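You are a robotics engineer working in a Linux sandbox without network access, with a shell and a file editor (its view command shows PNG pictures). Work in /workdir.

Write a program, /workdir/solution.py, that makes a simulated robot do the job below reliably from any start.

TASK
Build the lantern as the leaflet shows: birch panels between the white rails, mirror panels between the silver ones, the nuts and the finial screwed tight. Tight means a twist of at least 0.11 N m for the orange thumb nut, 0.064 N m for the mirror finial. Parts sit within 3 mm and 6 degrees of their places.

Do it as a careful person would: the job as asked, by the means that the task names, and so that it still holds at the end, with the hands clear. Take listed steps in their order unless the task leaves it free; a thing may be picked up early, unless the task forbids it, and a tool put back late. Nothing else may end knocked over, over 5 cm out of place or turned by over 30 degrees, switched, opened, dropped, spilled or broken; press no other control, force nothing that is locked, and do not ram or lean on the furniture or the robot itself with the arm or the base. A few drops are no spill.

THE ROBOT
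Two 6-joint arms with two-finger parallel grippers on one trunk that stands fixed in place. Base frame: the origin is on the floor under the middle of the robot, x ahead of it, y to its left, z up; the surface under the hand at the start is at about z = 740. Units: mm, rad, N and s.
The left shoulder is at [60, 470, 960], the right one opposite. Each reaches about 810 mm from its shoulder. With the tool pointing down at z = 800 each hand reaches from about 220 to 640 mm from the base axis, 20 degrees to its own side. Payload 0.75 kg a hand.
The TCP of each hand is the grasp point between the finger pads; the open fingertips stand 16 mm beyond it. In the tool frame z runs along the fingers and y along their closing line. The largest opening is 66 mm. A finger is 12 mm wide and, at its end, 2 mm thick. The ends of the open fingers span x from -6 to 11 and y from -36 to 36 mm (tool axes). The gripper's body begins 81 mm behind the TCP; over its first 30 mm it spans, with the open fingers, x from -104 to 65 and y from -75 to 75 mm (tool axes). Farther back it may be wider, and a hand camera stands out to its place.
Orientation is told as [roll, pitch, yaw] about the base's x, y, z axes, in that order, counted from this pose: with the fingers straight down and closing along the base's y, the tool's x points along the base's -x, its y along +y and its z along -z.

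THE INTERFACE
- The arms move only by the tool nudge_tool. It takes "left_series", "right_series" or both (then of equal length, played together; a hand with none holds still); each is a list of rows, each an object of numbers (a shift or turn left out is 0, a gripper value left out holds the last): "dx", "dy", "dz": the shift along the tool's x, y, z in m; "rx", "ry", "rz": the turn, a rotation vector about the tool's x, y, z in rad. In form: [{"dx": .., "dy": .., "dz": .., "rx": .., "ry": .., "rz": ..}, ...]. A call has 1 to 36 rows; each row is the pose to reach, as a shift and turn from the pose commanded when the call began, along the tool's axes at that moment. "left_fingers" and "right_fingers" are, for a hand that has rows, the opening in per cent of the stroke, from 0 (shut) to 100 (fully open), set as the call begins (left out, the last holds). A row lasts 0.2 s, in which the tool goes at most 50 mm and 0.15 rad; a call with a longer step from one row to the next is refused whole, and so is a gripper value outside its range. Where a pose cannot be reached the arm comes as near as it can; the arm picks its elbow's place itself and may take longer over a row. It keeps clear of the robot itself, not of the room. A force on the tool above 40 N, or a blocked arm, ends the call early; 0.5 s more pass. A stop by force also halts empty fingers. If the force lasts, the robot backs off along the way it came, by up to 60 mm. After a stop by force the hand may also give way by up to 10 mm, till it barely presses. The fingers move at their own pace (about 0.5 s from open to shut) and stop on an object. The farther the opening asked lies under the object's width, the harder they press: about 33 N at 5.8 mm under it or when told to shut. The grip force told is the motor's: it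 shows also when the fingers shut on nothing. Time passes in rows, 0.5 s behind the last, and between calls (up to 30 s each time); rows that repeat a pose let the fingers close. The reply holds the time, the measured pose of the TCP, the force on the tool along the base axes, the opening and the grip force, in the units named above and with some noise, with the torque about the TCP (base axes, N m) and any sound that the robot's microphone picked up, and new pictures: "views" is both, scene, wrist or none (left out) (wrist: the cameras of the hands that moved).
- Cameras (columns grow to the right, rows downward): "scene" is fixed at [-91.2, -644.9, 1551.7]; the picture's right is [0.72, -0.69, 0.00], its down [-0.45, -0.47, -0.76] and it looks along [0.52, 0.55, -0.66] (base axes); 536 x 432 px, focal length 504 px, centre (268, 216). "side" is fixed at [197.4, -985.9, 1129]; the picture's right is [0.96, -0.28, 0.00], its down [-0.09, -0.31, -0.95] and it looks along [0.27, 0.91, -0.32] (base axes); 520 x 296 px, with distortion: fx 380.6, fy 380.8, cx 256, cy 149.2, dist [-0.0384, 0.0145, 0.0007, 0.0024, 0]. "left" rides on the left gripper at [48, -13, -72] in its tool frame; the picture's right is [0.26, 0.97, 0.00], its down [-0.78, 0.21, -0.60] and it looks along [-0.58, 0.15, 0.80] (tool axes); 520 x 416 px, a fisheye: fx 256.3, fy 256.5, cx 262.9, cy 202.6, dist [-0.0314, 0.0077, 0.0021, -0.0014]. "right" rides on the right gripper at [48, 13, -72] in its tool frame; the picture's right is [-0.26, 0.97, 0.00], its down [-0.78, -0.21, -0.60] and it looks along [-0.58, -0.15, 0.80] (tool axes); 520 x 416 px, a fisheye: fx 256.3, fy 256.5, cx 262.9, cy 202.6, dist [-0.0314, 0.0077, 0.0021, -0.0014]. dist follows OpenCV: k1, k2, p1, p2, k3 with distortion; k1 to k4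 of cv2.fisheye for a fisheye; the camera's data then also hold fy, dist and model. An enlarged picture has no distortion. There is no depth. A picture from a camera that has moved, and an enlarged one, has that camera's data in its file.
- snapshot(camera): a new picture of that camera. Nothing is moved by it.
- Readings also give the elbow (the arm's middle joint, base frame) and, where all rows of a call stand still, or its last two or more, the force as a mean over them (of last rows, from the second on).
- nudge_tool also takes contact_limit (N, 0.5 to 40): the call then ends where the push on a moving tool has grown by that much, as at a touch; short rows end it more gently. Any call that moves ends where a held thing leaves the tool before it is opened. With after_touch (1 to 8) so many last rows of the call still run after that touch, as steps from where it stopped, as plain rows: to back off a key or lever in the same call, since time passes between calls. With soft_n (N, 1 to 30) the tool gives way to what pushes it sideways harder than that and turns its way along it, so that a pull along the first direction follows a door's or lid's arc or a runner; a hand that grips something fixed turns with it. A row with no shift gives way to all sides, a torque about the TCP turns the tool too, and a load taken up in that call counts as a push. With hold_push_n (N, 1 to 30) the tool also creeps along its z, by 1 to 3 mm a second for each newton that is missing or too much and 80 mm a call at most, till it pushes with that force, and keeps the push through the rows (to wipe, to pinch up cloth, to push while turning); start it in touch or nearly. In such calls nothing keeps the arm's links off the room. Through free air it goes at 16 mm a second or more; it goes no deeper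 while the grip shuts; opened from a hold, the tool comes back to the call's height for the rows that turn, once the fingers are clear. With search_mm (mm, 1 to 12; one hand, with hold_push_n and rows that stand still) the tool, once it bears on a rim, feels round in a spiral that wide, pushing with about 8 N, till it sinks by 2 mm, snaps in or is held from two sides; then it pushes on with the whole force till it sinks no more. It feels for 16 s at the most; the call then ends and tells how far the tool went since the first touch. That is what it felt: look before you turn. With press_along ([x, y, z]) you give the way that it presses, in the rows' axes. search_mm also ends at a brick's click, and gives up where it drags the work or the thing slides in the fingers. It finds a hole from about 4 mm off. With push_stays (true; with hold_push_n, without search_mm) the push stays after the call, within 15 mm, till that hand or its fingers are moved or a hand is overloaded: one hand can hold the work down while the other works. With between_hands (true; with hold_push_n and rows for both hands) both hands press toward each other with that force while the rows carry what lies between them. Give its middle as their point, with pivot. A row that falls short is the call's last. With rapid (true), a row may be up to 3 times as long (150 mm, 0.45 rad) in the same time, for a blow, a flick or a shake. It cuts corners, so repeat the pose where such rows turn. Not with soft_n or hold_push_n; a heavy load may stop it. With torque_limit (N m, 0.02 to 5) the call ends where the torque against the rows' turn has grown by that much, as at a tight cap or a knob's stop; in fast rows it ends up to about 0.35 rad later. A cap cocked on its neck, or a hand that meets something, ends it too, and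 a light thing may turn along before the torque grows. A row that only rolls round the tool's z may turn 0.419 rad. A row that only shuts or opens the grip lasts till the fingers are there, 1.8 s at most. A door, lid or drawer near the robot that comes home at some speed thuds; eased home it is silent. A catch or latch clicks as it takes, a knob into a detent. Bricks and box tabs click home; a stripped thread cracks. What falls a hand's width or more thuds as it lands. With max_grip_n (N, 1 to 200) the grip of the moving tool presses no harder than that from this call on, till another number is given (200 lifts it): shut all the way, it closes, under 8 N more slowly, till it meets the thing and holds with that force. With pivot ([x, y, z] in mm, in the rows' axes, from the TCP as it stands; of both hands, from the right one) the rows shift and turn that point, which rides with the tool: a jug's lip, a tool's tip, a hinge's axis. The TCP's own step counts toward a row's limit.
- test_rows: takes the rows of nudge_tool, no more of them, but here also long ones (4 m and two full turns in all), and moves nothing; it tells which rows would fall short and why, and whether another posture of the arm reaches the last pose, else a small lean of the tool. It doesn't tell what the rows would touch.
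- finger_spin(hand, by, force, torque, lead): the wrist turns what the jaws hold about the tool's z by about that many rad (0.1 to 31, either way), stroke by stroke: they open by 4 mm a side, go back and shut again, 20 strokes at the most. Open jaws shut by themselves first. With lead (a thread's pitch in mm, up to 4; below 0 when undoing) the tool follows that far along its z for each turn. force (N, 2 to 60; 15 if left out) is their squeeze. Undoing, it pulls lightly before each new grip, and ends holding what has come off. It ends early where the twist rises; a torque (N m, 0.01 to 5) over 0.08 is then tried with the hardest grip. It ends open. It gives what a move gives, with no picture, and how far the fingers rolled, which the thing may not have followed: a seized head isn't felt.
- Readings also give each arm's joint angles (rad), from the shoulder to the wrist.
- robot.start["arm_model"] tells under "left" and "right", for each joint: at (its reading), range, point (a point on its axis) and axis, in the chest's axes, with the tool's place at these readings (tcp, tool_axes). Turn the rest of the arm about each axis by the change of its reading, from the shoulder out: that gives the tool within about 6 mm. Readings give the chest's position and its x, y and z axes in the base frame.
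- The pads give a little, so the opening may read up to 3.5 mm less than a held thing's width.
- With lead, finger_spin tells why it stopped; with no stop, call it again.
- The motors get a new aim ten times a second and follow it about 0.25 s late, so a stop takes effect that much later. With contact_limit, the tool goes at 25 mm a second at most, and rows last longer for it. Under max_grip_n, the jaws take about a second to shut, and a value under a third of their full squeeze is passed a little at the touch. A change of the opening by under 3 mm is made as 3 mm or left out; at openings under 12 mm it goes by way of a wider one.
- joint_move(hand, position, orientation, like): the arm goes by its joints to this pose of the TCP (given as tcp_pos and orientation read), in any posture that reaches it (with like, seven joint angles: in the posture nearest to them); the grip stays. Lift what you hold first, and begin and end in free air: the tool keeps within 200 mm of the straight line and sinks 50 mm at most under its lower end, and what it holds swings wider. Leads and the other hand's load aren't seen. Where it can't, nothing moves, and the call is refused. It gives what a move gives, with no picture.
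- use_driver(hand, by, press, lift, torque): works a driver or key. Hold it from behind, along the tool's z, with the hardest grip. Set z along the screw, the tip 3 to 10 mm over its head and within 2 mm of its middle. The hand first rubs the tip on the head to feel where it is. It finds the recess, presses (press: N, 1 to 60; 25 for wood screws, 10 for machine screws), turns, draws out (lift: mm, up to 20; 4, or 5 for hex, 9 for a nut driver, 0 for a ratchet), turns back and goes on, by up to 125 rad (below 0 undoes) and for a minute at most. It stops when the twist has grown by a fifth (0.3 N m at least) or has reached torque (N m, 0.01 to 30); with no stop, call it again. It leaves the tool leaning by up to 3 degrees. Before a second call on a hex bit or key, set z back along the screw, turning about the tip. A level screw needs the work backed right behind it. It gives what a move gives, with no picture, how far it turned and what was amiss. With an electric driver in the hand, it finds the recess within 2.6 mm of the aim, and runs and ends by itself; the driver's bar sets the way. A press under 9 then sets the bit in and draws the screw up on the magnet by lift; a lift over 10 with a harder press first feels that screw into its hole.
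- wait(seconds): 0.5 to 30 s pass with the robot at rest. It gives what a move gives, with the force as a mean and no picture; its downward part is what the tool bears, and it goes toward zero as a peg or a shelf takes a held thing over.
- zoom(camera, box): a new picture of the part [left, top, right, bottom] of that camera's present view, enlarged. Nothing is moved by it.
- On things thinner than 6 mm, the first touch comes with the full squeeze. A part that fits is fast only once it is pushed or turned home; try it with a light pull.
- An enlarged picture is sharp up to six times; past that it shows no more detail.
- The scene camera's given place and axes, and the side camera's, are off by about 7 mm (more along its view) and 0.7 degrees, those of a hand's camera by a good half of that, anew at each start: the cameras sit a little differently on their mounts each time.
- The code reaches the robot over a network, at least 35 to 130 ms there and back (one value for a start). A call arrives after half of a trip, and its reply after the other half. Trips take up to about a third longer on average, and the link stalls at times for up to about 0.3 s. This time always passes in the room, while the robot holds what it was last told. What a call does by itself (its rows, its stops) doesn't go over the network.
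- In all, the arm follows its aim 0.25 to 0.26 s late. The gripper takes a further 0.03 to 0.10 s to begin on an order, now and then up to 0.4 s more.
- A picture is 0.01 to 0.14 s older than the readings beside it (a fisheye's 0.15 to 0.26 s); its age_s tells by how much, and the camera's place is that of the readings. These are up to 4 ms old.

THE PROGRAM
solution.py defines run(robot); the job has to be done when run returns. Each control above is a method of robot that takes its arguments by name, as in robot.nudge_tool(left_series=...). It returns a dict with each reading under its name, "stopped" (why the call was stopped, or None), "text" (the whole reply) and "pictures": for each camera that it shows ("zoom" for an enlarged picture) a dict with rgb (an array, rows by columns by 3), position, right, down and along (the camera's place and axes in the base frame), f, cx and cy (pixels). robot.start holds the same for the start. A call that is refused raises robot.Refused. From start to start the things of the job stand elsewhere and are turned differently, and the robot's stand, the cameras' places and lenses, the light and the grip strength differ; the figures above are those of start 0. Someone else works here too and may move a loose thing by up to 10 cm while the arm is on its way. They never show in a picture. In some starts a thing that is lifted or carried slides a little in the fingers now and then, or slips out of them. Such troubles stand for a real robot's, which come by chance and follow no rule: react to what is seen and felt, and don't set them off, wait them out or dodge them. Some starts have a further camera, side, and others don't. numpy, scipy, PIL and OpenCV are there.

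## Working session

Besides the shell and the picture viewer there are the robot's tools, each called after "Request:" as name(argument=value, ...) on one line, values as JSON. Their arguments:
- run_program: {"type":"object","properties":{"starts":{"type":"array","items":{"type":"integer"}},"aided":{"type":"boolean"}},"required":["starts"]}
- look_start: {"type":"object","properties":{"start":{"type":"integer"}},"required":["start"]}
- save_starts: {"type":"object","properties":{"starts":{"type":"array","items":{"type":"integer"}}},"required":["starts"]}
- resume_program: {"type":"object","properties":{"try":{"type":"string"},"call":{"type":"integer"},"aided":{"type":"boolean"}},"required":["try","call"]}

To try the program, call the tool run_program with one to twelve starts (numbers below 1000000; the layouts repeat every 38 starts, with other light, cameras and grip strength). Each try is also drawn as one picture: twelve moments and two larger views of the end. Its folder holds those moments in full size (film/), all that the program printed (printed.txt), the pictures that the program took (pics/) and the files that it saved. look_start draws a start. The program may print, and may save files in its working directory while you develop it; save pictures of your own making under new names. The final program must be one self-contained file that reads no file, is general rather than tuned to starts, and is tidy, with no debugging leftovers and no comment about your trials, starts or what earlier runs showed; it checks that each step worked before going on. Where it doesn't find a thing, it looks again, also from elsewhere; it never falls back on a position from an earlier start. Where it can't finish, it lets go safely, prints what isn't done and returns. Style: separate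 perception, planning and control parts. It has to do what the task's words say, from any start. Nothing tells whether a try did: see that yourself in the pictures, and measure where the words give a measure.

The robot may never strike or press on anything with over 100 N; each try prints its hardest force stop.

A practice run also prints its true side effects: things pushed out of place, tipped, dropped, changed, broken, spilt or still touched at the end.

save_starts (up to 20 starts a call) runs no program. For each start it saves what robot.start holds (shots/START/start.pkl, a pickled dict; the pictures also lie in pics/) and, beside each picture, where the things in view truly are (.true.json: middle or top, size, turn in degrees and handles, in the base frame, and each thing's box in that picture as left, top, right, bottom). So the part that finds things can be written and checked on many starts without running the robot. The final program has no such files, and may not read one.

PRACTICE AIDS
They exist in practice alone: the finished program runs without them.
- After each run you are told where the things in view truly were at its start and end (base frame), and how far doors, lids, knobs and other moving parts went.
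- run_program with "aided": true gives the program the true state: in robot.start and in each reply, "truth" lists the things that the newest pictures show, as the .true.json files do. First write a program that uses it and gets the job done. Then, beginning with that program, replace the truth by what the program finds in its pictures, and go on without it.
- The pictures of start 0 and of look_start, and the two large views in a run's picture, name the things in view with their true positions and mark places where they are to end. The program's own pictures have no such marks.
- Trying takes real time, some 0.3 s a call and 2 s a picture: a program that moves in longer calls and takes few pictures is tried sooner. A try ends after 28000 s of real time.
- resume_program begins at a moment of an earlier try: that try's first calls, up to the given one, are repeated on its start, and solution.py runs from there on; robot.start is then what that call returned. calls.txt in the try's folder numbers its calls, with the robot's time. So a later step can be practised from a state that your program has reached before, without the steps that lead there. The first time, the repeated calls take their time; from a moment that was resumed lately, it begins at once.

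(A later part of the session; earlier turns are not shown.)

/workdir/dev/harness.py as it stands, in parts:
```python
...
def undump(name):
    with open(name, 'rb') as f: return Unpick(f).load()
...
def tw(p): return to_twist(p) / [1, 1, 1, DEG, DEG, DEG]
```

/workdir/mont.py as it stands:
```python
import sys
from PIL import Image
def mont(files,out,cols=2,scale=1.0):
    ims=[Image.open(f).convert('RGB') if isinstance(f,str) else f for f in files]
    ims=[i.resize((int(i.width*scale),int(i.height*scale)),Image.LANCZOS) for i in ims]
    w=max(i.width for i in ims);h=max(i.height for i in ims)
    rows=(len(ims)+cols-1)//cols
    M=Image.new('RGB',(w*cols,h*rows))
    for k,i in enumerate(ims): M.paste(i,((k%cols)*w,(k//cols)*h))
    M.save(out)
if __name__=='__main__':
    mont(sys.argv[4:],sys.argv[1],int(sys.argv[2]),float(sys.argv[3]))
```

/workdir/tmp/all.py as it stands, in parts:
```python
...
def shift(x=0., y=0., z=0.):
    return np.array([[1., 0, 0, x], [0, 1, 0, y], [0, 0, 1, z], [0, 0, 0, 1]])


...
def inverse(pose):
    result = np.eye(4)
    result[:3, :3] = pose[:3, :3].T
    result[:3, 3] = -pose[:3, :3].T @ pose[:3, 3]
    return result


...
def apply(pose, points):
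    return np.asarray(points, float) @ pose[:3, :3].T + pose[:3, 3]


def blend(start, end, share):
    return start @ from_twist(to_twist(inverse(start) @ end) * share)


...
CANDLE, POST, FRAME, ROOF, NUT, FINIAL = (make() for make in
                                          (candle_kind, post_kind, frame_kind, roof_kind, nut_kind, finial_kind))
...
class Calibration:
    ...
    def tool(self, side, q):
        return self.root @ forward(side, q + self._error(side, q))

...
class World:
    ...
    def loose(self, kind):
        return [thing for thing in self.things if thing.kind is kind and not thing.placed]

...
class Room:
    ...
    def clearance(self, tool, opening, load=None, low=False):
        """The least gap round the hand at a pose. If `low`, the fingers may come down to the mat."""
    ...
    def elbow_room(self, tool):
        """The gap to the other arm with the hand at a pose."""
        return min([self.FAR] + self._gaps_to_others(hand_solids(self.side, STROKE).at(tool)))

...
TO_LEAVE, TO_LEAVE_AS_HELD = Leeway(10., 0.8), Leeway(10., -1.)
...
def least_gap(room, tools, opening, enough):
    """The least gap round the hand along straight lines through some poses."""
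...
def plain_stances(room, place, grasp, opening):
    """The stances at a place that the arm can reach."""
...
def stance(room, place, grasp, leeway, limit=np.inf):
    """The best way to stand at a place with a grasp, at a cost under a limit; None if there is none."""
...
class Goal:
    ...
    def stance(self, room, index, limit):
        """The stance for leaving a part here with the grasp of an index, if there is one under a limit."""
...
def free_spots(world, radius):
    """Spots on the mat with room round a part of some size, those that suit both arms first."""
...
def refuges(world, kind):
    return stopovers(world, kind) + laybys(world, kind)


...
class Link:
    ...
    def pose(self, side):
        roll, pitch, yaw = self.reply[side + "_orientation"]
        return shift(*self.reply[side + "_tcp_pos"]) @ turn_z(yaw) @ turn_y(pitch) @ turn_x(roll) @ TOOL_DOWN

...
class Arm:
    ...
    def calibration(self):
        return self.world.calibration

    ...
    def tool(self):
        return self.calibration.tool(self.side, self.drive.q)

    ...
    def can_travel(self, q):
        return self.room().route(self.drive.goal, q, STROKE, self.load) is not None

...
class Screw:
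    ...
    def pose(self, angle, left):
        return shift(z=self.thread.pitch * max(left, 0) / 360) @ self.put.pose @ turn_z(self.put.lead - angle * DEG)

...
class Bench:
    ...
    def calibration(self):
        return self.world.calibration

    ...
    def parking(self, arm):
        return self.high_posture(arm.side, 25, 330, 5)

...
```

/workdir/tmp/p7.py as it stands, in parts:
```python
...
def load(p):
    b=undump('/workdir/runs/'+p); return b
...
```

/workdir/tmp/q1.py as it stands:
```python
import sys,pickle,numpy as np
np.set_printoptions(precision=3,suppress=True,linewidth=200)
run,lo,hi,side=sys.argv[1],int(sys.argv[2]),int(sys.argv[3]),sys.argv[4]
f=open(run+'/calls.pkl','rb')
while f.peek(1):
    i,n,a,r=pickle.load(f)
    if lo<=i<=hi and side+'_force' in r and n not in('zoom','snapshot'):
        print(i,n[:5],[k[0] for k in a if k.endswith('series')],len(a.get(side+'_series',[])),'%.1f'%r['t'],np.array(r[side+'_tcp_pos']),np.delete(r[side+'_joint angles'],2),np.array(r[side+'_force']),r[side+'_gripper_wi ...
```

View /workdir/tmp/a.png

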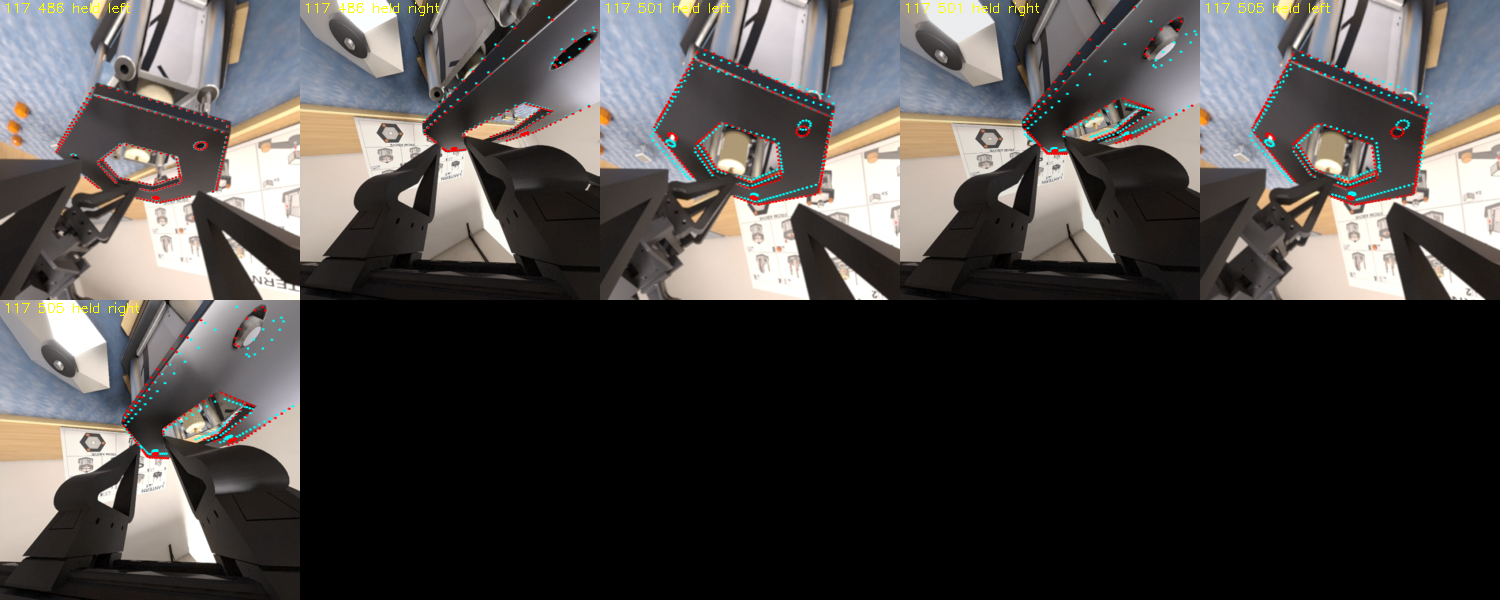

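```bash
cd /workdir; for r in runs/021_* runs/020_* runs/019_* runs/018_*; do awk -v r=${r#runs/} '/PLAN/{k=($4=="frame")} k&&/PLAN|PECK|lower|held|TROUBLE/{ $1="";$2=""; print r, $0}' $r/log.txt | cut -c1-150; done | grep -v "no place" | grep -vE "held" | awk '{print}' | head -150
```

```text
021_start1147   PLAN frame right 1.16 30.00 True [ 0. 0. 110.6] 0.00 0.00 7.60
021_start1147   TROUBLE the frame slipped out of the fingers
021_start1147   PLAN frame right 1.15 30.00 True [ 0. 0. 110.6] 0.00 0.00 7.60
021_start1147   TROUBLE the frame slipped out of the fingers
021_start1147   PLAN frame left 1.07 10.00 True [ 0. 0. 110.6] 0.00 0.00 6.50
021_start1147   PECK frame (0, 0) [ 0.24 1.07 -4.01] [-1.18 -1.33 0.11]
021_start1147   lower 107.60 [-0.28 -0.8 -0.56] [0.09 0.01 0.04] [3.9, -3.9, 8.0]
021_start1150   PLAN frame right 0.59 20.00 True [ 0. 0. 110.6] 0.00 0.00 7.14
021_start1150   TROUBLE the frame slipped out of the fingers
021_start1150   PLAN frame right 1.11 20.00 True [ 0. 0. 110.6] 0.00 0.00 7.14
021_start1150   TROUBLE the frame slipped out of the fingers
021_start1150   TROUBLE no way to bring the frame to its place
021_start1150   TROUBLE no way to bring the frame to its place
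021_start1150   TROUBLE no way to bring the frame to its place
021_start1150   TROUBLE no way to bring the frame to its place
021_start1150   TROUBLE no way to bring the nut to its place
021_start1150   TROUBLE no way to bring the nut to its place
021_start1150   TROUBLE no way to bring the nut to its place
021_start1150   TROUBLE no way to bring the nut to its place
021_start1150   TROUBLE no way to bring the nut to its place
021_start1150   TROUBLE no way to bring the nut to its place
021_start117   PLAN frame right 2.04 40.00 True [ 0. 0. 110.6] 0.00 0.00 7.86
021_start117   PECK frame (0, 0) [-0.06 1.72 -3.9 ] [-1.18 -1.01 0.6 ]
021_start117   lower 107.60 [ 1.03 0.56 10.92] [ 0.86 -0.47 0.61] [3.1, 6.3, 4.7]
021_start117   lower 107.60 [2.07 1.62 9.79] [0.99 0.08 0.74] [-9.2, -15.3, 7.8]
021_start117   TROUBLE the frame doesn't go down to its seat
021_start129   PLAN frame right 1.14 30.00 True [ 0. 0. 110.6] 0.00 0.00 7.60
021_start129   PECK frame (0, 0) [ 0.19 0.85 -2.98] [-0.52 -0.17 0.68]
021_start129   lower 107.60 [1.25 0.72 0.26] [ 0.51 -0.13 0.2 ] [1.6, 1.0, 5.7]
021_start132   PLAN frame right 1.01 30.00 True [ 0. 0. 110.6] 0.00 0.00 7.60
021_start132   PECK frame (0, 0) [-1.05 0.43 -6.08] [-1.11 -0.4 -0.28]
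021_start132   lower 107.60 [ 0.8 -0.27 0.17] [ 0.06 -0.27 -0.04] [0.1, 0.6, 11.2]
021_start152   PLAN frame right 0.46 10.00 True [ 0. 0. 110.6] 0.00 0.00 6.50
021_start152   PECK frame (0, 0) [-1.19 0.26 -5.16] [-1.54 -0.18 0.1 ]
021_start152   lower 107.60 [ 0.65 -0.31 0.84] [ 0.07 -0.07 -0.13] [10.2, 9.4, 0.4]
021_start156   PLAN frame right 1.23 30.00 True [ 0. 0. 110.6] 0.00 0.00 7.60
021_start156   PECK frame (0, 0) [-1.14 0.37 -7.05] [-1.85 -0.85 0.37]
021_start156   lower 107.60 [0.38 0.64 0.31] [-0.05 -0.16 0.13] [6.3, 8.7, -0.3]
021_start168   PLAN frame right 0.54 20.00 True [ 0. 0. 110.6] 0.00 0.00 7.14
021_start168   PECK frame (0, 0) [ 1.55 -0.95 0.59] [-1.02 -0.54 1.27]
021_start168   PECK frame (0, 0) [-0.93 0.92 -4.94] [-1.75 -0.24 0.42]
021_start168   lower 107.60 [-0.34 -0.14 0.27] [-0.07 -0.13 0.17] [10.9, 10.7, 0.2]
021_start169   PLAN frame right 0.64 20.00 True [ 0. 0. 110.6] 0.00 0.00 7.14
021_start169   PECK frame (0, 0) [-1.29 0.24 -7.83] [ 1.64 -1.06 0.17]
021_start169   lower 107.60 [ 0.48 0.09 -0.77] [-0.08 -0.15 0.05] [7.1, 8.3, -0.8]
021_start171   PLAN frame right 2.01 40.00 True [ 0. 0. 110.6] 0.00 0.00 7.86
021_start171   PECK frame (0, 0) [-1.21 0.84 -6.16] [-0.9 -0.75 0.04]
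021_start171   lower 107.60 [ 0.49 0.72 -0.5 ] [ 0.01 -0.05 -0.08] [-0.4, 1.9, 9.9]
021_start52   PLAN frame right 0.44 10.00 True [ 0. 0. 110.6] 0.00 0.00 6.50
021_start52   PECK frame (0, 0) [-1.32 0.56 -3.86] [ 1.3 -0.83 0.13]
021_start52   lower 107.60 [0.54 0.37 0.12] [0. 0.1 0.17] [7.4, 6.9, 1.5]
020_start115   PLAN frame right 0.29 10.00 True [ 0. 0. 110.6] 0.00
020_start115   TROUBLE the frame slipped out of the fingers
020_start115   PLAN frame right 0.28 10.00 True [ 0. 0. 110.6] 0.00
020_start115   PECK frame (0, 0) [ 0.23 -0.37 0.74] [-1.22 -0.32 0.51]
020_start115   PECK frame (0, 0) [-0.65 0.12 -4.57] [-1.28 -0.22 0.39]
020_start115   lower 107.60 [0.04 0.18 0.14] [ 0.26 -0.07 0.22] [8.4, 9.2, 0.1]
020_start119   PLAN frame right 1.58 40.00 True [ 0. 0. 110.6] 0.00
020_start119   PECK frame (0, 0) [-1.21 1.47 -4.85] [-1.22 -0.53 0.07]
020_start119   lower 107.60 [ 0.05 0.85 -0.34] [ 0.04 -0.01 0.32] [0.4, 1.6, 5.2]
020_start122   PLAN frame right 0.37 10.00 True [ 0. 0. 110.6] 0.00
020_start122   PECK frame (0, 0) [-0.33 0.47 -5.87] [-1.5 -0.51 0.07]
020_start122   lower 107.60 [1.1 0.52 0.28] [ 0.35 0.04 -0.23] [7.0, 7.1, 1.4]
020_start128   PLAN frame right 0.45 10.00 True [ 0. 0. 110.6] 0.00
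020_start128   PECK frame (0, 0) [-0.69 0.33 -4.77] [ 1. -0.88 0.37]
020_start128   lower 107.60 [1.69 0.08 8.62] [-0.58 0.57 0.25] [2.9, 3.0, 7.7]
020_start128   lower 107.60 [2. 0.44 7.14] [-0.24 0.57 0.29] [-1.7, -2.5, 16.5]
020_start128   TROUBLE the frame doesn't go down to its seat
020_start128   PECK frame (0, 0) [-0.3 0.5 -6.17] [ 1.1 -1.06 0.02]
020_start128   lower 107.60 [ 0.67 0.16 -0.51] [-0. -0.12 -0.02] [8.0, 7.3, -0.1]
020_start132   PLAN frame right 1.03 30.00 True [ 0. 0. 110.6] 0.00
020_start132   PECK frame (0, 0) [ 0.22 -0.68 0.53] [-1.4 -0.24 1.27]
020_start132   PECK frame (0, 0) [-0.55 -0.03 -9.64] [-1.78 0.07 0.72]
020_start132   lower 107.60 [ 0.25 -0.08 -0.47] [ 0.17 -0.5 0.36] [7.5, 8.0, 3.2]
020_start383   PLAN frame right 2.02 40.00 True [ 0. 0. 110.6] 0.00
020_start383   TROUBLE the frame slipped out of the fingers
020_start383   PLAN frame right 2.04 40.00 True [ 0. 0. 110.6] 0.00
020_start383   TROUBLE the frame slipped out of the fingers
020_start383   PLAN frame left 3.35 20.00 True [ 0. 0. 110.6] 0.00
020_start383   PECK frame (0, 0) [-0.33 0.92 -7.77] [-1.26 -1.52 0.47]
020_start383   lower 107.60 [-0.51 -0.7 -0.75] [-0.03 0.02 0.1 ] [-1.8, 0.3, 11.8]
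020_start769   PLAN frame right 0.55 10.00 True [ 0. 0. 110.6] 0.00
020_start769   TROUBLE the frame slipped out of the fingers
020_start769   PLAN frame right 0.90 20.00 True [ 0. 0. 110.6] 0.00
020_start769   TROUBLE the frame slipped out of the fingers
020_start769   PLAN frame right 0.80 20.00 True [ 0. 0. 110.6] 0.00
020_start769   PECK frame (0, 0) [-0.71 -0.09 -2.87] [-1.47 -0.74 0.47]
020_start769   lower 107.60 [ 0.56 -0.52 12.25] [ 1. 0.26 -0.13] [-0.5, 0.5, 8.4]
020_start769   lower 107.60 [ 0.1 0.45 -0.2 ] [ 0.36 -0.15 0.28] [-6.1, -8.9, 2.7]
019_start117   PLAN frame right 2.07 40.00 True [ 0. 0. 110.6] 0.00
019_start117   PECK frame (0, 0) [-0.65 0.82 -4.65] [-1.25 -0.32 0.77]
019_start117   lower 107.60 [0.75 1. 0.32] [ 0.1 -0.06 0.25] [2.3, 5.6, 1.6]
019_start119   PLAN frame right 1.58 40.00 True [ 0. 0. 110.6] 0.00
019_start119   PECK frame (0, 0) [-1.06 1.11 -7.7 ] [-1.32 -0.76 0.29]
019_start119   lower 107.60 [ 0.95 0.08 -0.52] [ 0.17 -0.24 -0.13] [-0.3, 1.6, 8.9]
019_start120   PLAN frame right 0.48 20.00 True [ 0. 0. 110.6] 0.00
019_start120   PECK frame (0, 0) [-0.51 0.12 -4.86] [-1.25 -0.6 0.57]
019_start120   lower 107.60 [ 0.69 -0.33 -0.08] [ 0.14 -0.07 -0.01] [10.9, 9.7, -0.1]
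019_start121   PLAN frame right 1.18 30.00 True [ 0. 0. 110.6] 0.00
019_start121   PECK frame (0, 0) [-0.9 0.13 -3.77] [-0.94 -0.84 0.16]
019_start121   lower 107.60 [ 0.25 0.08 -0.33] [ 0.1 -0.28 0.2 ] [6.0, 10.0, 2.9]
019_start125   PLAN frame right 1.69 40.00 True [ 0. 0. 110.6] 0.00
019_start125   PECK frame (0, 0) [-0.16 0.38 -4.36] [-0.94 -1.03 0.43]
019_start125   lower 107.60 [ 0.38 0.95 -0.93] [-0.01 -0.1 0.3 ] [0.1, 0.9, 4.5]
019_start128   PLAN frame right 0.45 10.00 True [ 0. 0. 110.6] 0.00
019_start128   PECK frame (0, 0) [-1.22 0.75 -5.82] [ 1.13 -0.78 0.12]
019_start128   lower 107.60 [0.7 0.25 0.57] [-0.24 0.37 0.04] [9.1, 9.0, 1.0]
018_start127   PLAN frame right 0.56 20.00 True [ 0. 0. 110.6] 0.00
018_start127   PECK frame (0, 0) [-0.54 0.68 -5.39] [-0.68 -0.82 0.69]
018_start127   lower 107.60 [0.41 0.52 0.58] [ 0.2 -0.01 0.04] [9.9, 9.6, 0.8]
018_start132   PLAN frame right 1.00 30.00 True [ 0. 0. 110.6] 0.00
018_start132   TROUBLE the frame has moved
018_start132   PLAN frame right 1.00 30.00 True [ 0. 0. 110.6] 0.00
018_start132   TROUBLE the frame has moved
018_start132   PLAN frame right 1.00 30.00 True [ 0. 0. 110.6] 0.00
018_start132   PECK frame (0, 0) [ 0.21 -0.37 -0.2 ] [-1.3 -1.22 0.29]
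018_start132   PECK frame (0, 0) [ 1.65 -0.97 1.16] [ 0.57 -0.43 0.22]
018_start132   PECK frame (1, 0) [-0.54 -0.52 0.4 ] [-2.79 -1.3 0.6 ]
018_start132   PECK frame (-1, 0) [-0.61 0.53 -6.01] [-1.72 -0.55 0.17]
018_start132   lower 107.60 [0.48 0.25 0.75] [ 0.1 -0.18 -0.17] [8.5, 7.3, 0.5]
018_start47   PLAN frame right 0.56 10.00 True [ 0. 0. 110.6] 0.00
018_start47   TROUBLE the frame slipped out of the fingers
018_start47   PLAN frame right 0.97 20.00 True [ 0. 0. 110.6] 0.00
018_start47   PECK frame (0, 0) [-0.48 -0.36 -3.91] [ 1.14 -0.21 0.02]
018_start47   lower 107.60 [ 1.08 0.78 -0.22] [0.01 0.07 0.04] [0.4, 0.9, 6.6]
```

```bash
cd /workdir; cat > tmp/p12.py <<'E'
exec(open('/workdir/dev/lib.py').read())
b=undump('/workdir/runs/021_start117/cp0509.pkl'); arm=b.arms['right']; st=b.todo[0]; load=arm.load
print('pivot',tw(load.grasp.tool@load.in_hand))
ref=refuges(b.world,st.kind); print(len(ref),[r.pose[:2,3].round() for r in ref[::4]])
room=b.world.room('right')
for f in (0,.25,.5,.75,1):
    ih=blend(inverse(load.grasp.tool),load.in_hand,f); g=load.grasp._replace(tool=inverse(ih))
    o=list(plain_stances(room,st,g,44))
    print(f,'seat',[(round(s.cost,1),round(least_gap(room,[s.tool,shift(z=40)@s.tool],44,-99),1)) for s in o],'refuges',sum(stance(room,r,g,TO_LEAVE_AS_HELD) is not None for r in ref))
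for t in b.world.things: print(getattr(t.kind,'name','stand'),apply(inverse(b.calibration.root),t.pose[:3,3]).round()) if not t.placed else None
for r in sorted(glob.glob('/workdir/runs/021_*'))+sorted(glob.glob('/workdir/runs/020_*')):
    L=[l for l in open(r+'/log.txt') if 'CHECKPOINT frame' in l]
    if L:
        b=undump(r+'/cp%04d.pkl'%int(L[0].split()[0])); fr=b.world.loose(FRAME)
        if fr: b.world.things.remove(fr[0]); print(r[-12:],len(free_spots(b.world,FRAME.radius)))
E
OMP_NUM_THREADS=1 python3 -c "import glob; exec(open('tmp/p12.py').read())"
```

```text
pivot [-0.87 -0.21  3.11 15.11  1.67  1.21]
0 []
0 seat [(np.float64(0.7), np.float64(17.1))] refuges 0
0.25 seat [(np.float64(1.4), np.float64(17.1))] refuges 0
0.5 seat [] refuges 0
0.75 seat [] refuges 0
1 seat [] refuges 0
roof [451. -16. 750.]
stand [468. 475. 750.]
nut [ 313. -239.  750.]
stand [313. 284. 749.]
stand [468. 294. 749.]
nut [ 303. -182.  750.]
stand [373. 324. 749.]
stand [468. 384. 749.]
nut [ 312. -109.  750.]
stand [314. 445. 749.]
stand [313. 365. 749.]
stand [374. 485. 749.]
stand [374. 404. 749.]
stand [553. 334. 749.]
finial [ 394. -151.  750.]
stand [553. 515. 750.]
stand [553. 424. 750.]
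21_start1147 0
21_start1150 0
021_start117 0
021_start129 1
021_start132 1
021_start152 0
021_start156 0
021_start168 0
021_start169 1
021_start171 0
/021_start52 2
020_start115 2
020_start119 0
020_start122 0
020_start128 2
020_start132 1
020_start383 0
020_start769 0
```

```bash
cd /workdir; cat > tmp/p13.py <<'E'
exec(open('/workdir/dev/lib.py').read())
b=undump('/workdir/runs/021_start392/cp0357.pkl'); L,R=b.arms['left'],b.arms['right']; st=b.todo[0]
cal=b.calibration; rb=lambda p:apply(inverse(cal.root),p).round()
print('left',rb(L.tool[:3,3]),L.drive.q,'right',rb(R.tool[:3,3]),R.drive.q)
for a in (L,R): print(a.side,'elbow_room',a.room().elbow_room(a.tool),'clear',a.room().clearance(a.tool,a.drive.opening,a.load))
for cp in (342,357,362,367):
    b=undump('/workdir/runs/021_start392/cp%04d.pkl'%cp); L,R=b.arms['left'],b.arms['right']
    print(cp,rb(L.tool[:3,3]),rb(R.tool[:3,3]),L.room().elbow_room(L.tool),R.room().elbow_room(R.tool))
    t=time.time(); print(' park R',R.can_travel(b.parking(R)),time.time()-t,'park L',L.can_travel(b.parking(L)))
E
OMP_NUM_THREADS=1 python3 tmp/p13.py; python3 tmp/q1.py runs/021_start392 351 358 left;  python3 tmp/q1.py runs/021_start392 351 358 right
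```

```text
left [420. -52. 994.] [ 1.06  0.74  0.74 -0.31  1.21  0.63] right [231.   5. 925.] [ 1.52  0.44  1.69 -1.06  1.05  1.91]
left elbow_room 30.0 clear 29.95496905638481
right elbow_room 30.0 clear 30.0
342 [416.  33. 900.] [231.   6. 883.] 30.0 30.0
 park R True 0.5310726165771484 park L True
357 [420. -52. 994.] [231.   5. 925.] 30.0 30.0
 park R False 0.4789469242095947 park L True
362 [420. -51. 993.] [231.   7. 930.] 30.0 30.0
 park R False 0.5520188808441162 park L True
367 [421. -50. 994.] [231.   6. 931.] 30.0 30.0
 park R False 0.546746015548706 park L True
351 nudge ['l'] 1 487.5 [467.1 327.9 834. ] [ 0.12   0.459  1.805  0.606  0.948 -1.787] [-4.   1.2  1.8] 4.0
352 nudge ['l'] 6 489.3 [467.3 327.8 869. ] [ 0.119  0.38   1.798  0.585  1.002 -1.742] [-0.1 -0.9 -4.6] 4.0
353 nudge ['l'] 16 493.2 [415.1 -55.4 968.9] [ 1.066  0.73   0.857 -0.323  1.105  0.668] [ 1.  -1.1  3.5] 4.0
354 nudge ['l'] 1 524.1 [416.6 -55.3 971.2] [ 1.065  0.737  0.838 -0.323  1.119  0.661] [-0.5 -0.8 -0.8] 4.0
355 nudge ['l'] 5 525.7 [415.7 -55.3 996.4] [ 1.065  0.742  0.74  -0.307  1.208  0.63 ] [-6.7 13.6 -4.3] 4.0
356 nudge ['r'] 0 526.5 [415.7 -55.3 996.5] [ 1.065  0.742  0.74  -0.307  1.21   0.63 ] [-6.9 12.5 -3.7] 4.0
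357 nudge ['r'] 0 528.3 [415.8 -55.4 996.6] [ 1.065  0.744  0.738 -0.307  1.21   0.63 ] [-6.5 10.3 -2.7] 4.0
358 nudge ['l'] 3 529.6 [416.1 -53.9 967.2] [ 1.065  0.726  0.869 -0.33   1.096  0.677] [  8.4 -14.3   1.3] 4.0
351 nudge ['l'] 0 487.5 [237.1  -1.4 883.2] [ 1.517  0.518  1.716 -1.126  1.     2.026] [ 0.3 -0.9  1.5] 66.0
352 nudge ['l'] 0 489.3 [237.1  -1.4 883.1] [ 1.517  0.518  1.716 -1.126  1.     2.026] [-0.4 -1.8  0.7] 66.0
353 nudge ['l'] 0 493.2 [237.1  -1.5 882.9] [ 1.517  0.518  1.716 -1.126  1.     2.026] [ 0.8 -0.9  0.1] 66.0
354 nudge ['l'] 0 524.1 [237.   -1.6 881.6] [ 1.517  0.522  1.716 -1.126  1.     2.026] [ 0.  -1.   1.4] 66.0
355 nudge ['l'] 0 525.7 [237.   -1.6 881.6] [ 1.517  0.522  1.716 -1.126  1.     2.026] [ 0.3 -0.5 -0.1] 66.0
356 nudge ['r'] 1 526.5 [236.9  -2.  881.4] [ 1.517  0.522  1.716 -1.124  1.     2.023] [ 0.4  1.4 -1.6] 66.0
357 nudge ['r'] 6 528.3 [237.   -2.6 925. ] [ 1.517  0.438  1.686 -1.061  1.052  1.906] [ 0.8  0.7 -4.8] 66.0
358 nudge ['l'] 0 529.6 [236.   -2.1 925.7] [ 1.517  0.436  1.681 -1.049  1.052  1.89 ] [ 0.7  1.2 -4.4] 66.0
```

```bash
cd /workdir; for r in runs/021_* runs/020_* runs/019_* runs/018_*; do s=${r##*start}; if [ $s -lt 380 ]; then echo "$r carries $(grep -c gripped $r/log.txt) slides: $(grep -E ' held ' $r/log.txt | sed 's/\[/ /g; s/\]/ /g; s/ panel//' | awk '$9<-4.5{printf "%s:%s ", $4,$9}') drops: $(grep 'slipped out' $r/log.txt | awk '{printf "%s ", $5}')"; fi; done
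```

```text
runs/021_start117 carries 14 slides:  drops: 
runs/021_start129 carries 23 slides: candle:-6.69 post:-7.09  drops: 
runs/021_start132 carries 21 slides:  drops: 
runs/021_start152 carries 20 slides:  drops: 
runs/021_start156 carries 22 slides:  drops: 
runs/021_start168 carries 20 slides:  drops: 
runs/021_start169 carries 20 slides:  drops: 
runs/021_start171 carries 23 slides: mirror:-6.21 frame:-5.37  drops: 
runs/021_start52 carries 22 slides: birch:-6.62  drops: 
runs/020_start115 carries 22 slides: nudge_tool:(right  drops: frame 
runs/020_start119 carries 23 slides:  drops: 
runs/020_start122 carries 20 slides:  drops: 
runs/020_start128 carries 22 slides:  drops: 
runs/020_start129 carries 2 slides: nudge_tool:(left  drops: candle 
runs/020_start132 carries 19 slides: mirror:-4.59 mirror:-4.89 nudge_tool:(right  drops: 
runs/019_start115 carries 1 slides: nudge_tool:(left  drops: candle 
runs/019_start117 carries 21 slides: nut:-4.77  drops: 
runs/019_start119 carries 23 slides:  drops: 
runs/019_start120 carries 20 slides:  drops: 
runs/019_start121 carries 21 slides:  drops: 
runs/019_start122 carries 12 slides:  drops: 
runs/019_start125 carries 22 slides: finial:-5.17  drops: 
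runs/019_start128 carries 27 slides:  drops: 
runs/019_start129 carries 21 slides: post:-11.61 post:-7.94 mirror:-5.9  drops: 
runs/019_start47 carries 8 slides:  drops: 
runs/019_start52 carries 8 slides:  drops: 
runs/018_start117 carries 12 slides: birch:-11.51  drops: 
runs/018_start119 carries 1 slides:  drops: 
runs/018_start127 carries 20 slides:  drops: 
runs/018_start132 carries 24 slides: post:-7.28  drops: 
runs/018_start47 carries 21 slides: birch:-12.53 mirror:-12.47 mirror:-10.64 nudge_tool:(right  drops: frame 
runs/018_start52 carries 20 slides: post:-4.99 birch:-5.04  drops: birch 
```

```bash
cd /workdir; grep -nE "DROPPED|TROUBLE|HOPELESS|found|PLAN (frame|nut|roof)" runs/021_start1150/log.txt | awk -F: '{print $2}' | awk '$1>800' | cut -c1-170 | head -60;  grep -nE "DROPPED|TROUBLE|HOPELESS|found|PLAN (frame|nut|roof)" runs/021_start1147/log.txt | awk -F: '{print $2}' | awk '$1>895' | cut -c1-170 | head -40
```

```text
 868 1419.7 found frame 0.11 [-51.75 -76.33  63.19] 0.49 1 0.10
 868 1419.7 PLAN frame right 1.11 20.00 True [  0.    0.  110.6] 0.00 0.00 7.14
 877 1466.1 DROPPED frame [-22.    -9.56 188.53] 9 14
 879 1468.5 TROUBLE the frame slipped out of the fingers
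 928 1556.7 found frame 0.19 [-11.33 -16.87 124.84] 0.99 1 0.75
 928 1556.7 TROUBLE no way to bring the frame to its place
 932 1590.0 TROUBLE no way to bring the frame to its place
 936 1593.4 TROUBLE no way to bring the frame to its place
 940 1596.8 TROUBLE no way to bring the frame to its place
 940 1596.8 HOPELESS no way to bring the frame to its place
 940 1596.8 TROUBLE no way to bring the nut to its place
 944 1600.7 TROUBLE no way to bring the nut to its place
 948 1604.4 TROUBLE no way to bring the nut to its place
 952 1608.1 TROUBLE no way to bring the nut to its place
 956 1611.9 TROUBLE no way to bring the nut to its place
 960 1615.6 TROUBLE no way to bring the nut to its place
 960 1615.6 HOPELESS no way to bring the nut to its place
 960 1615.6 PLAN nut right 6.70 35.00 True [ 56.4   32.56 119.1 ] 50.00 10.00 8.55
 970 1638.9 DROPPED nut [  1.94  28.55 204.94] 26 34
 972 1640.9 TROUBLE the nut slipped out of the fingers
 984 1651.2 found nut 0.19 [120.84 171.19  10.75] -0.00 1 86.92
 984 1651.2 found nut 0.13 [118.09 169.24   0.  ] 1.00 0 -6.46
 984 1651.2 PLAN nut right 6.71 35.00 True [ 56.4   32.56 119.1 ] 50.00 10.00 8.55
1104 1929.4 TROUBLE no way to bring the nut to its place
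1108 1934.2 TROUBLE no way to bring the nut to its place
1112 1938.3 TROUBLE no way to bring the nut to its place
1116 1942.6 TROUBLE no way to bring the nut to its place
1120 1946.8 TROUBLE no way to bring the nut to its place
1124 1951.2 TROUBLE no way to bring the nut to its place
1124 1951.2 HOPELESS no way to bring the nut to its place
1124 1951.2 PLAN roof right 1.00 30.00 True [-12.98 -17.81 113.6 ] 0.00 0.00 36.40
1140 1976.9 DROPPED roof [-92.96  -1.29 194.27] 17 28
1142 1978.9 TROUBLE the roof slipped out of the fingers
1240 2181.0 HOPELESS no roof is to be found
 907 1587.8 PLAN nut right 4.05 10.00 False [-184.36  -34.23    0.  ] 0.00 0.00 7.30
 917 1609.6 DROPPED nut [-220.4   -35.65  150.29] 12 19
 919 1611.5 TROUBLE the nut slipped out of the fingers
 931 1623.0 found nut 0.54 [-219.5   -35.23    0.  ] 1.00 1 40.72
 931 1623.0 found nut 0.40 [-219.43  -35.37    0.  ] 1.00 0 -0.11
 931 1623.0 found nut 0.04 [-379.12  -89.28   13.29] 0.92 0 -6.47
 931 1623.0 PLAN nut left 1.92 20.00 True [ 56.4   32.56 119.1 ] 300.00 150.00 7.94
 942 1648.5 DROPPED nut [ 46.34  20.92 150.8 ] 10 11
 944 1650.6 TROUBLE the nut slipped out of the fingers
 956 1662.5 found nut 0.19 [ 46.27  21.48 119.1 ] 1.00 1 0.07
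 956 1662.5 TROUBLE no way to bring the nut to its place
 960 1676.1 TROUBLE no way to bring the nut to its place
 964 1680.7 TROUBLE no way to bring the nut to its place
 968 1685.0 TROUBLE no way to bring the nut to its place
 968 1685.0 HOPELESS no way to bring the nut to its place
 968 1685.0 PLAN nut left 1.78 10.00 True [-56.4   32.56 119.1 ] 300.00 150.00 7.30
1045 1840.5 PLAN roof right 1.74 40.00 True [  0.19  -0.18 113.6 ] 0.00 0.00 36.66
1056 1859.3 DROPPED roof [-100.68 -120.52  164.38] 7 14
1058 1861.6 TROUBLE the roof slipped out of the fingers
1070 1873.3 found roof 0.79 [-143.69 -143.16    0.  ] 1.00 1 48.49
1070 1873.3 found roof 0.27 [-143.77 -143.09    0.  ] 1.00 0 -14.63
1070 1873.3 PLAN roof right 1.75 40.00 True [  0.19  -0.18 113.6 ] 0.00 0.00 36.66
```

```bash
cd /workdir; for r in 020_start769 020_start128; do awk '/PLAN/{k=($4=="frame")} k&&/PLAN|PECK|lower|held|TROUBLE/' runs/$r/log.txt | tail -9 | cut -c1-150; done; echo; for r in runs/021_* runs/020_* ; do awk -v r=${r#runs/} '/PLAN/{k=$4" "$5} /lower/{n++; last=$0} /held/&&prev~/lower|anchor/&&n>0&&(NR-ln)<4{print r, k, last; print "     ", $0} /lower/{ln=NR} {prev=$0}' $r/log.txt | cut -c1-170; done | grep -v frame | head -40
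```

```text
 586 1044.8 TROUBLE the frame slipped out of the fingers
 631 1127.6 PLAN frame right 0.90 20.00 True [  0.    0.  110.6] 0.00
 649 1178.3 TROUBLE the frame slipped out of the fingers
 661 1190.8 PLAN frame right 0.80 20.00 True [  0.    0.  110.6] 0.00
 680 1228.8 held frame 0.77 372 [ 1.47 -0.24 -1.27] [ 0.32  0.36 -0.86] [0.14 0.13 0.19]
 685 1235.1 PECK frame (0, 0) [-0.71 -0.09 -2.87] [-1.47 -0.74  0.47]
 686 1236.5 lower 107.60 [ 0.56 -0.52 12.25] [ 1.    0.26 -0.13] [-0.5, 0.5, 8.4]
 689 1237.5 held frame 0.83 381 [0.18 0.37 0.41] [ 4.22 -0.22  0.71] [0.14 0.11 0.23]
 690 1239.7 lower 107.60 [ 0.1   0.45 -0.2 ] [ 0.36 -0.15  0.28] [-6.1, -8.9, 2.7]
 774 1144.2 PECK frame (0, 0) [-0.69  0.33 -4.77] [ 1.   -0.88  0.37]
 775 1145.6 lower 107.60 [1.69 0.08 8.62] [-0.58  0.57  0.25] [2.9, 3.0, 7.7]
 778 1146.5 held frame 0.81 407 [-0.33 -0.8   0.81] [ 1.42  0.47 -0.17] [0.1  0.14 0.14]
 779 1148.9 lower 107.60 [2.   0.44 7.14] [-0.24  0.57  0.29] [-1.7, -2.5, 16.5]
 782 1149.7 held frame 0.78 408 [-0.69 -0.81  3.76] [ 2.34  2.65 -0.48] [0.1  0.13 0.16]
 782 1149.7 TROUBLE the frame doesn't go down to its seat
 790 1157.3 held frame 0.81 407 [ 0.1   0.51 -0.31] [-0.08 -0.03  0.09] [0.11 0.14 0.1 ]
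 794 1162.9 PECK frame (0, 0) [-0.3   0.5  -6.17] [ 1.1  -1.06  0.02]
 795 1164.3 lower 107.60 [ 0.67  0.16 -0.51] [-0.   -0.12 -0.02] [8.0, 7.3, -0.1]

021_start117 post left  180  253.8 lower 93.27 [-0.04 -9.73 92.24] [-0.28 -2.09  0.24] [3.6, -2.2, 16.4]
       183  254.7 held post 0.77 112 [0.74 9.47 5.13] [0.51 7.33 0.17] [0.21 0.27 0.31]
021_start117 post left  286  381.4 lower 93.08 [ -4.92 -15.26 101.35] [-0.41 -3.83  0.22] [4.1, -5.5, 23.9]
       289  382.2 held post 0.72 130 [ 5.43 15.56  0.1 ] [ 0.77 12.6   0.07] [0.2  0.22 0.38]
021_start169 post left  298  403.7 lower 91.98 [-6.01 -7.55 96.56] [-0.02 -2.44 -0.04] [-0.5, 0.6, 15.3]
       301  404.4 held post 0.91 111 [5.87 8.14 1.44] [0.6  7.18 0.08] [0.21 0.15 0.21]
021_start52 mirror panel  587  900.8 lower 12.80 [ 2.57 -1.39  4.48] [-0.67  0.1  -0.03] [8.2, 6.1, 3.1]
       590  901.6 held mirror panel 0.71 42 [-2.9   1.14 -2.53] [ 1.15  0.48 -0.73] [0.82 0.88 0.35]
020_start119 post left  311  440.9 lower 91.01 [ 0.19 -2.81 83.53] [-0.08 -0.9   0.23] [0.9, -0.7, 2.3]
       314  441.8 held post 0.88 124 [0.18 3.57 0.29] [-0.47  2.4  -0.  ] [0.21 0.12 0.17]
020_start122 post right  147  223.1 lower 92.95 [11.8   1.6  98.47] [-0.71 -2.43 -0.4 ] [1.9, 2.0, 18.1]
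       150  223.9 held post 0.81 167 [-11.64  -1.87   1.24] [ 0.91  9.21 -0.01] [0.17 0.13 0.13]
020_start132 post right  160  264.9 lower 91.68 [ 1.9  -2.17 90.11] [ 0.12 -1.25 -0.12] [0.7, -0.1, 3.5]
       163  265.8 held post 0.74 147 [-2.39  1.8   0.11] [ 0.26  2.46 -0.01] [0.14 0.17 0.17]
020_start132 birch panel  759  969.3 lower 12.80 [ 1.4  -1.53  3.33] [-0.71  0.3   0.48] [-3.4, 5.1, 3.1]
       762  970.2 held birch panel 0.79 86 [-0.89  0.99 -0.5 ] [-0.02  0.67  1.04] [0.78 0.13 0.2 ]
```

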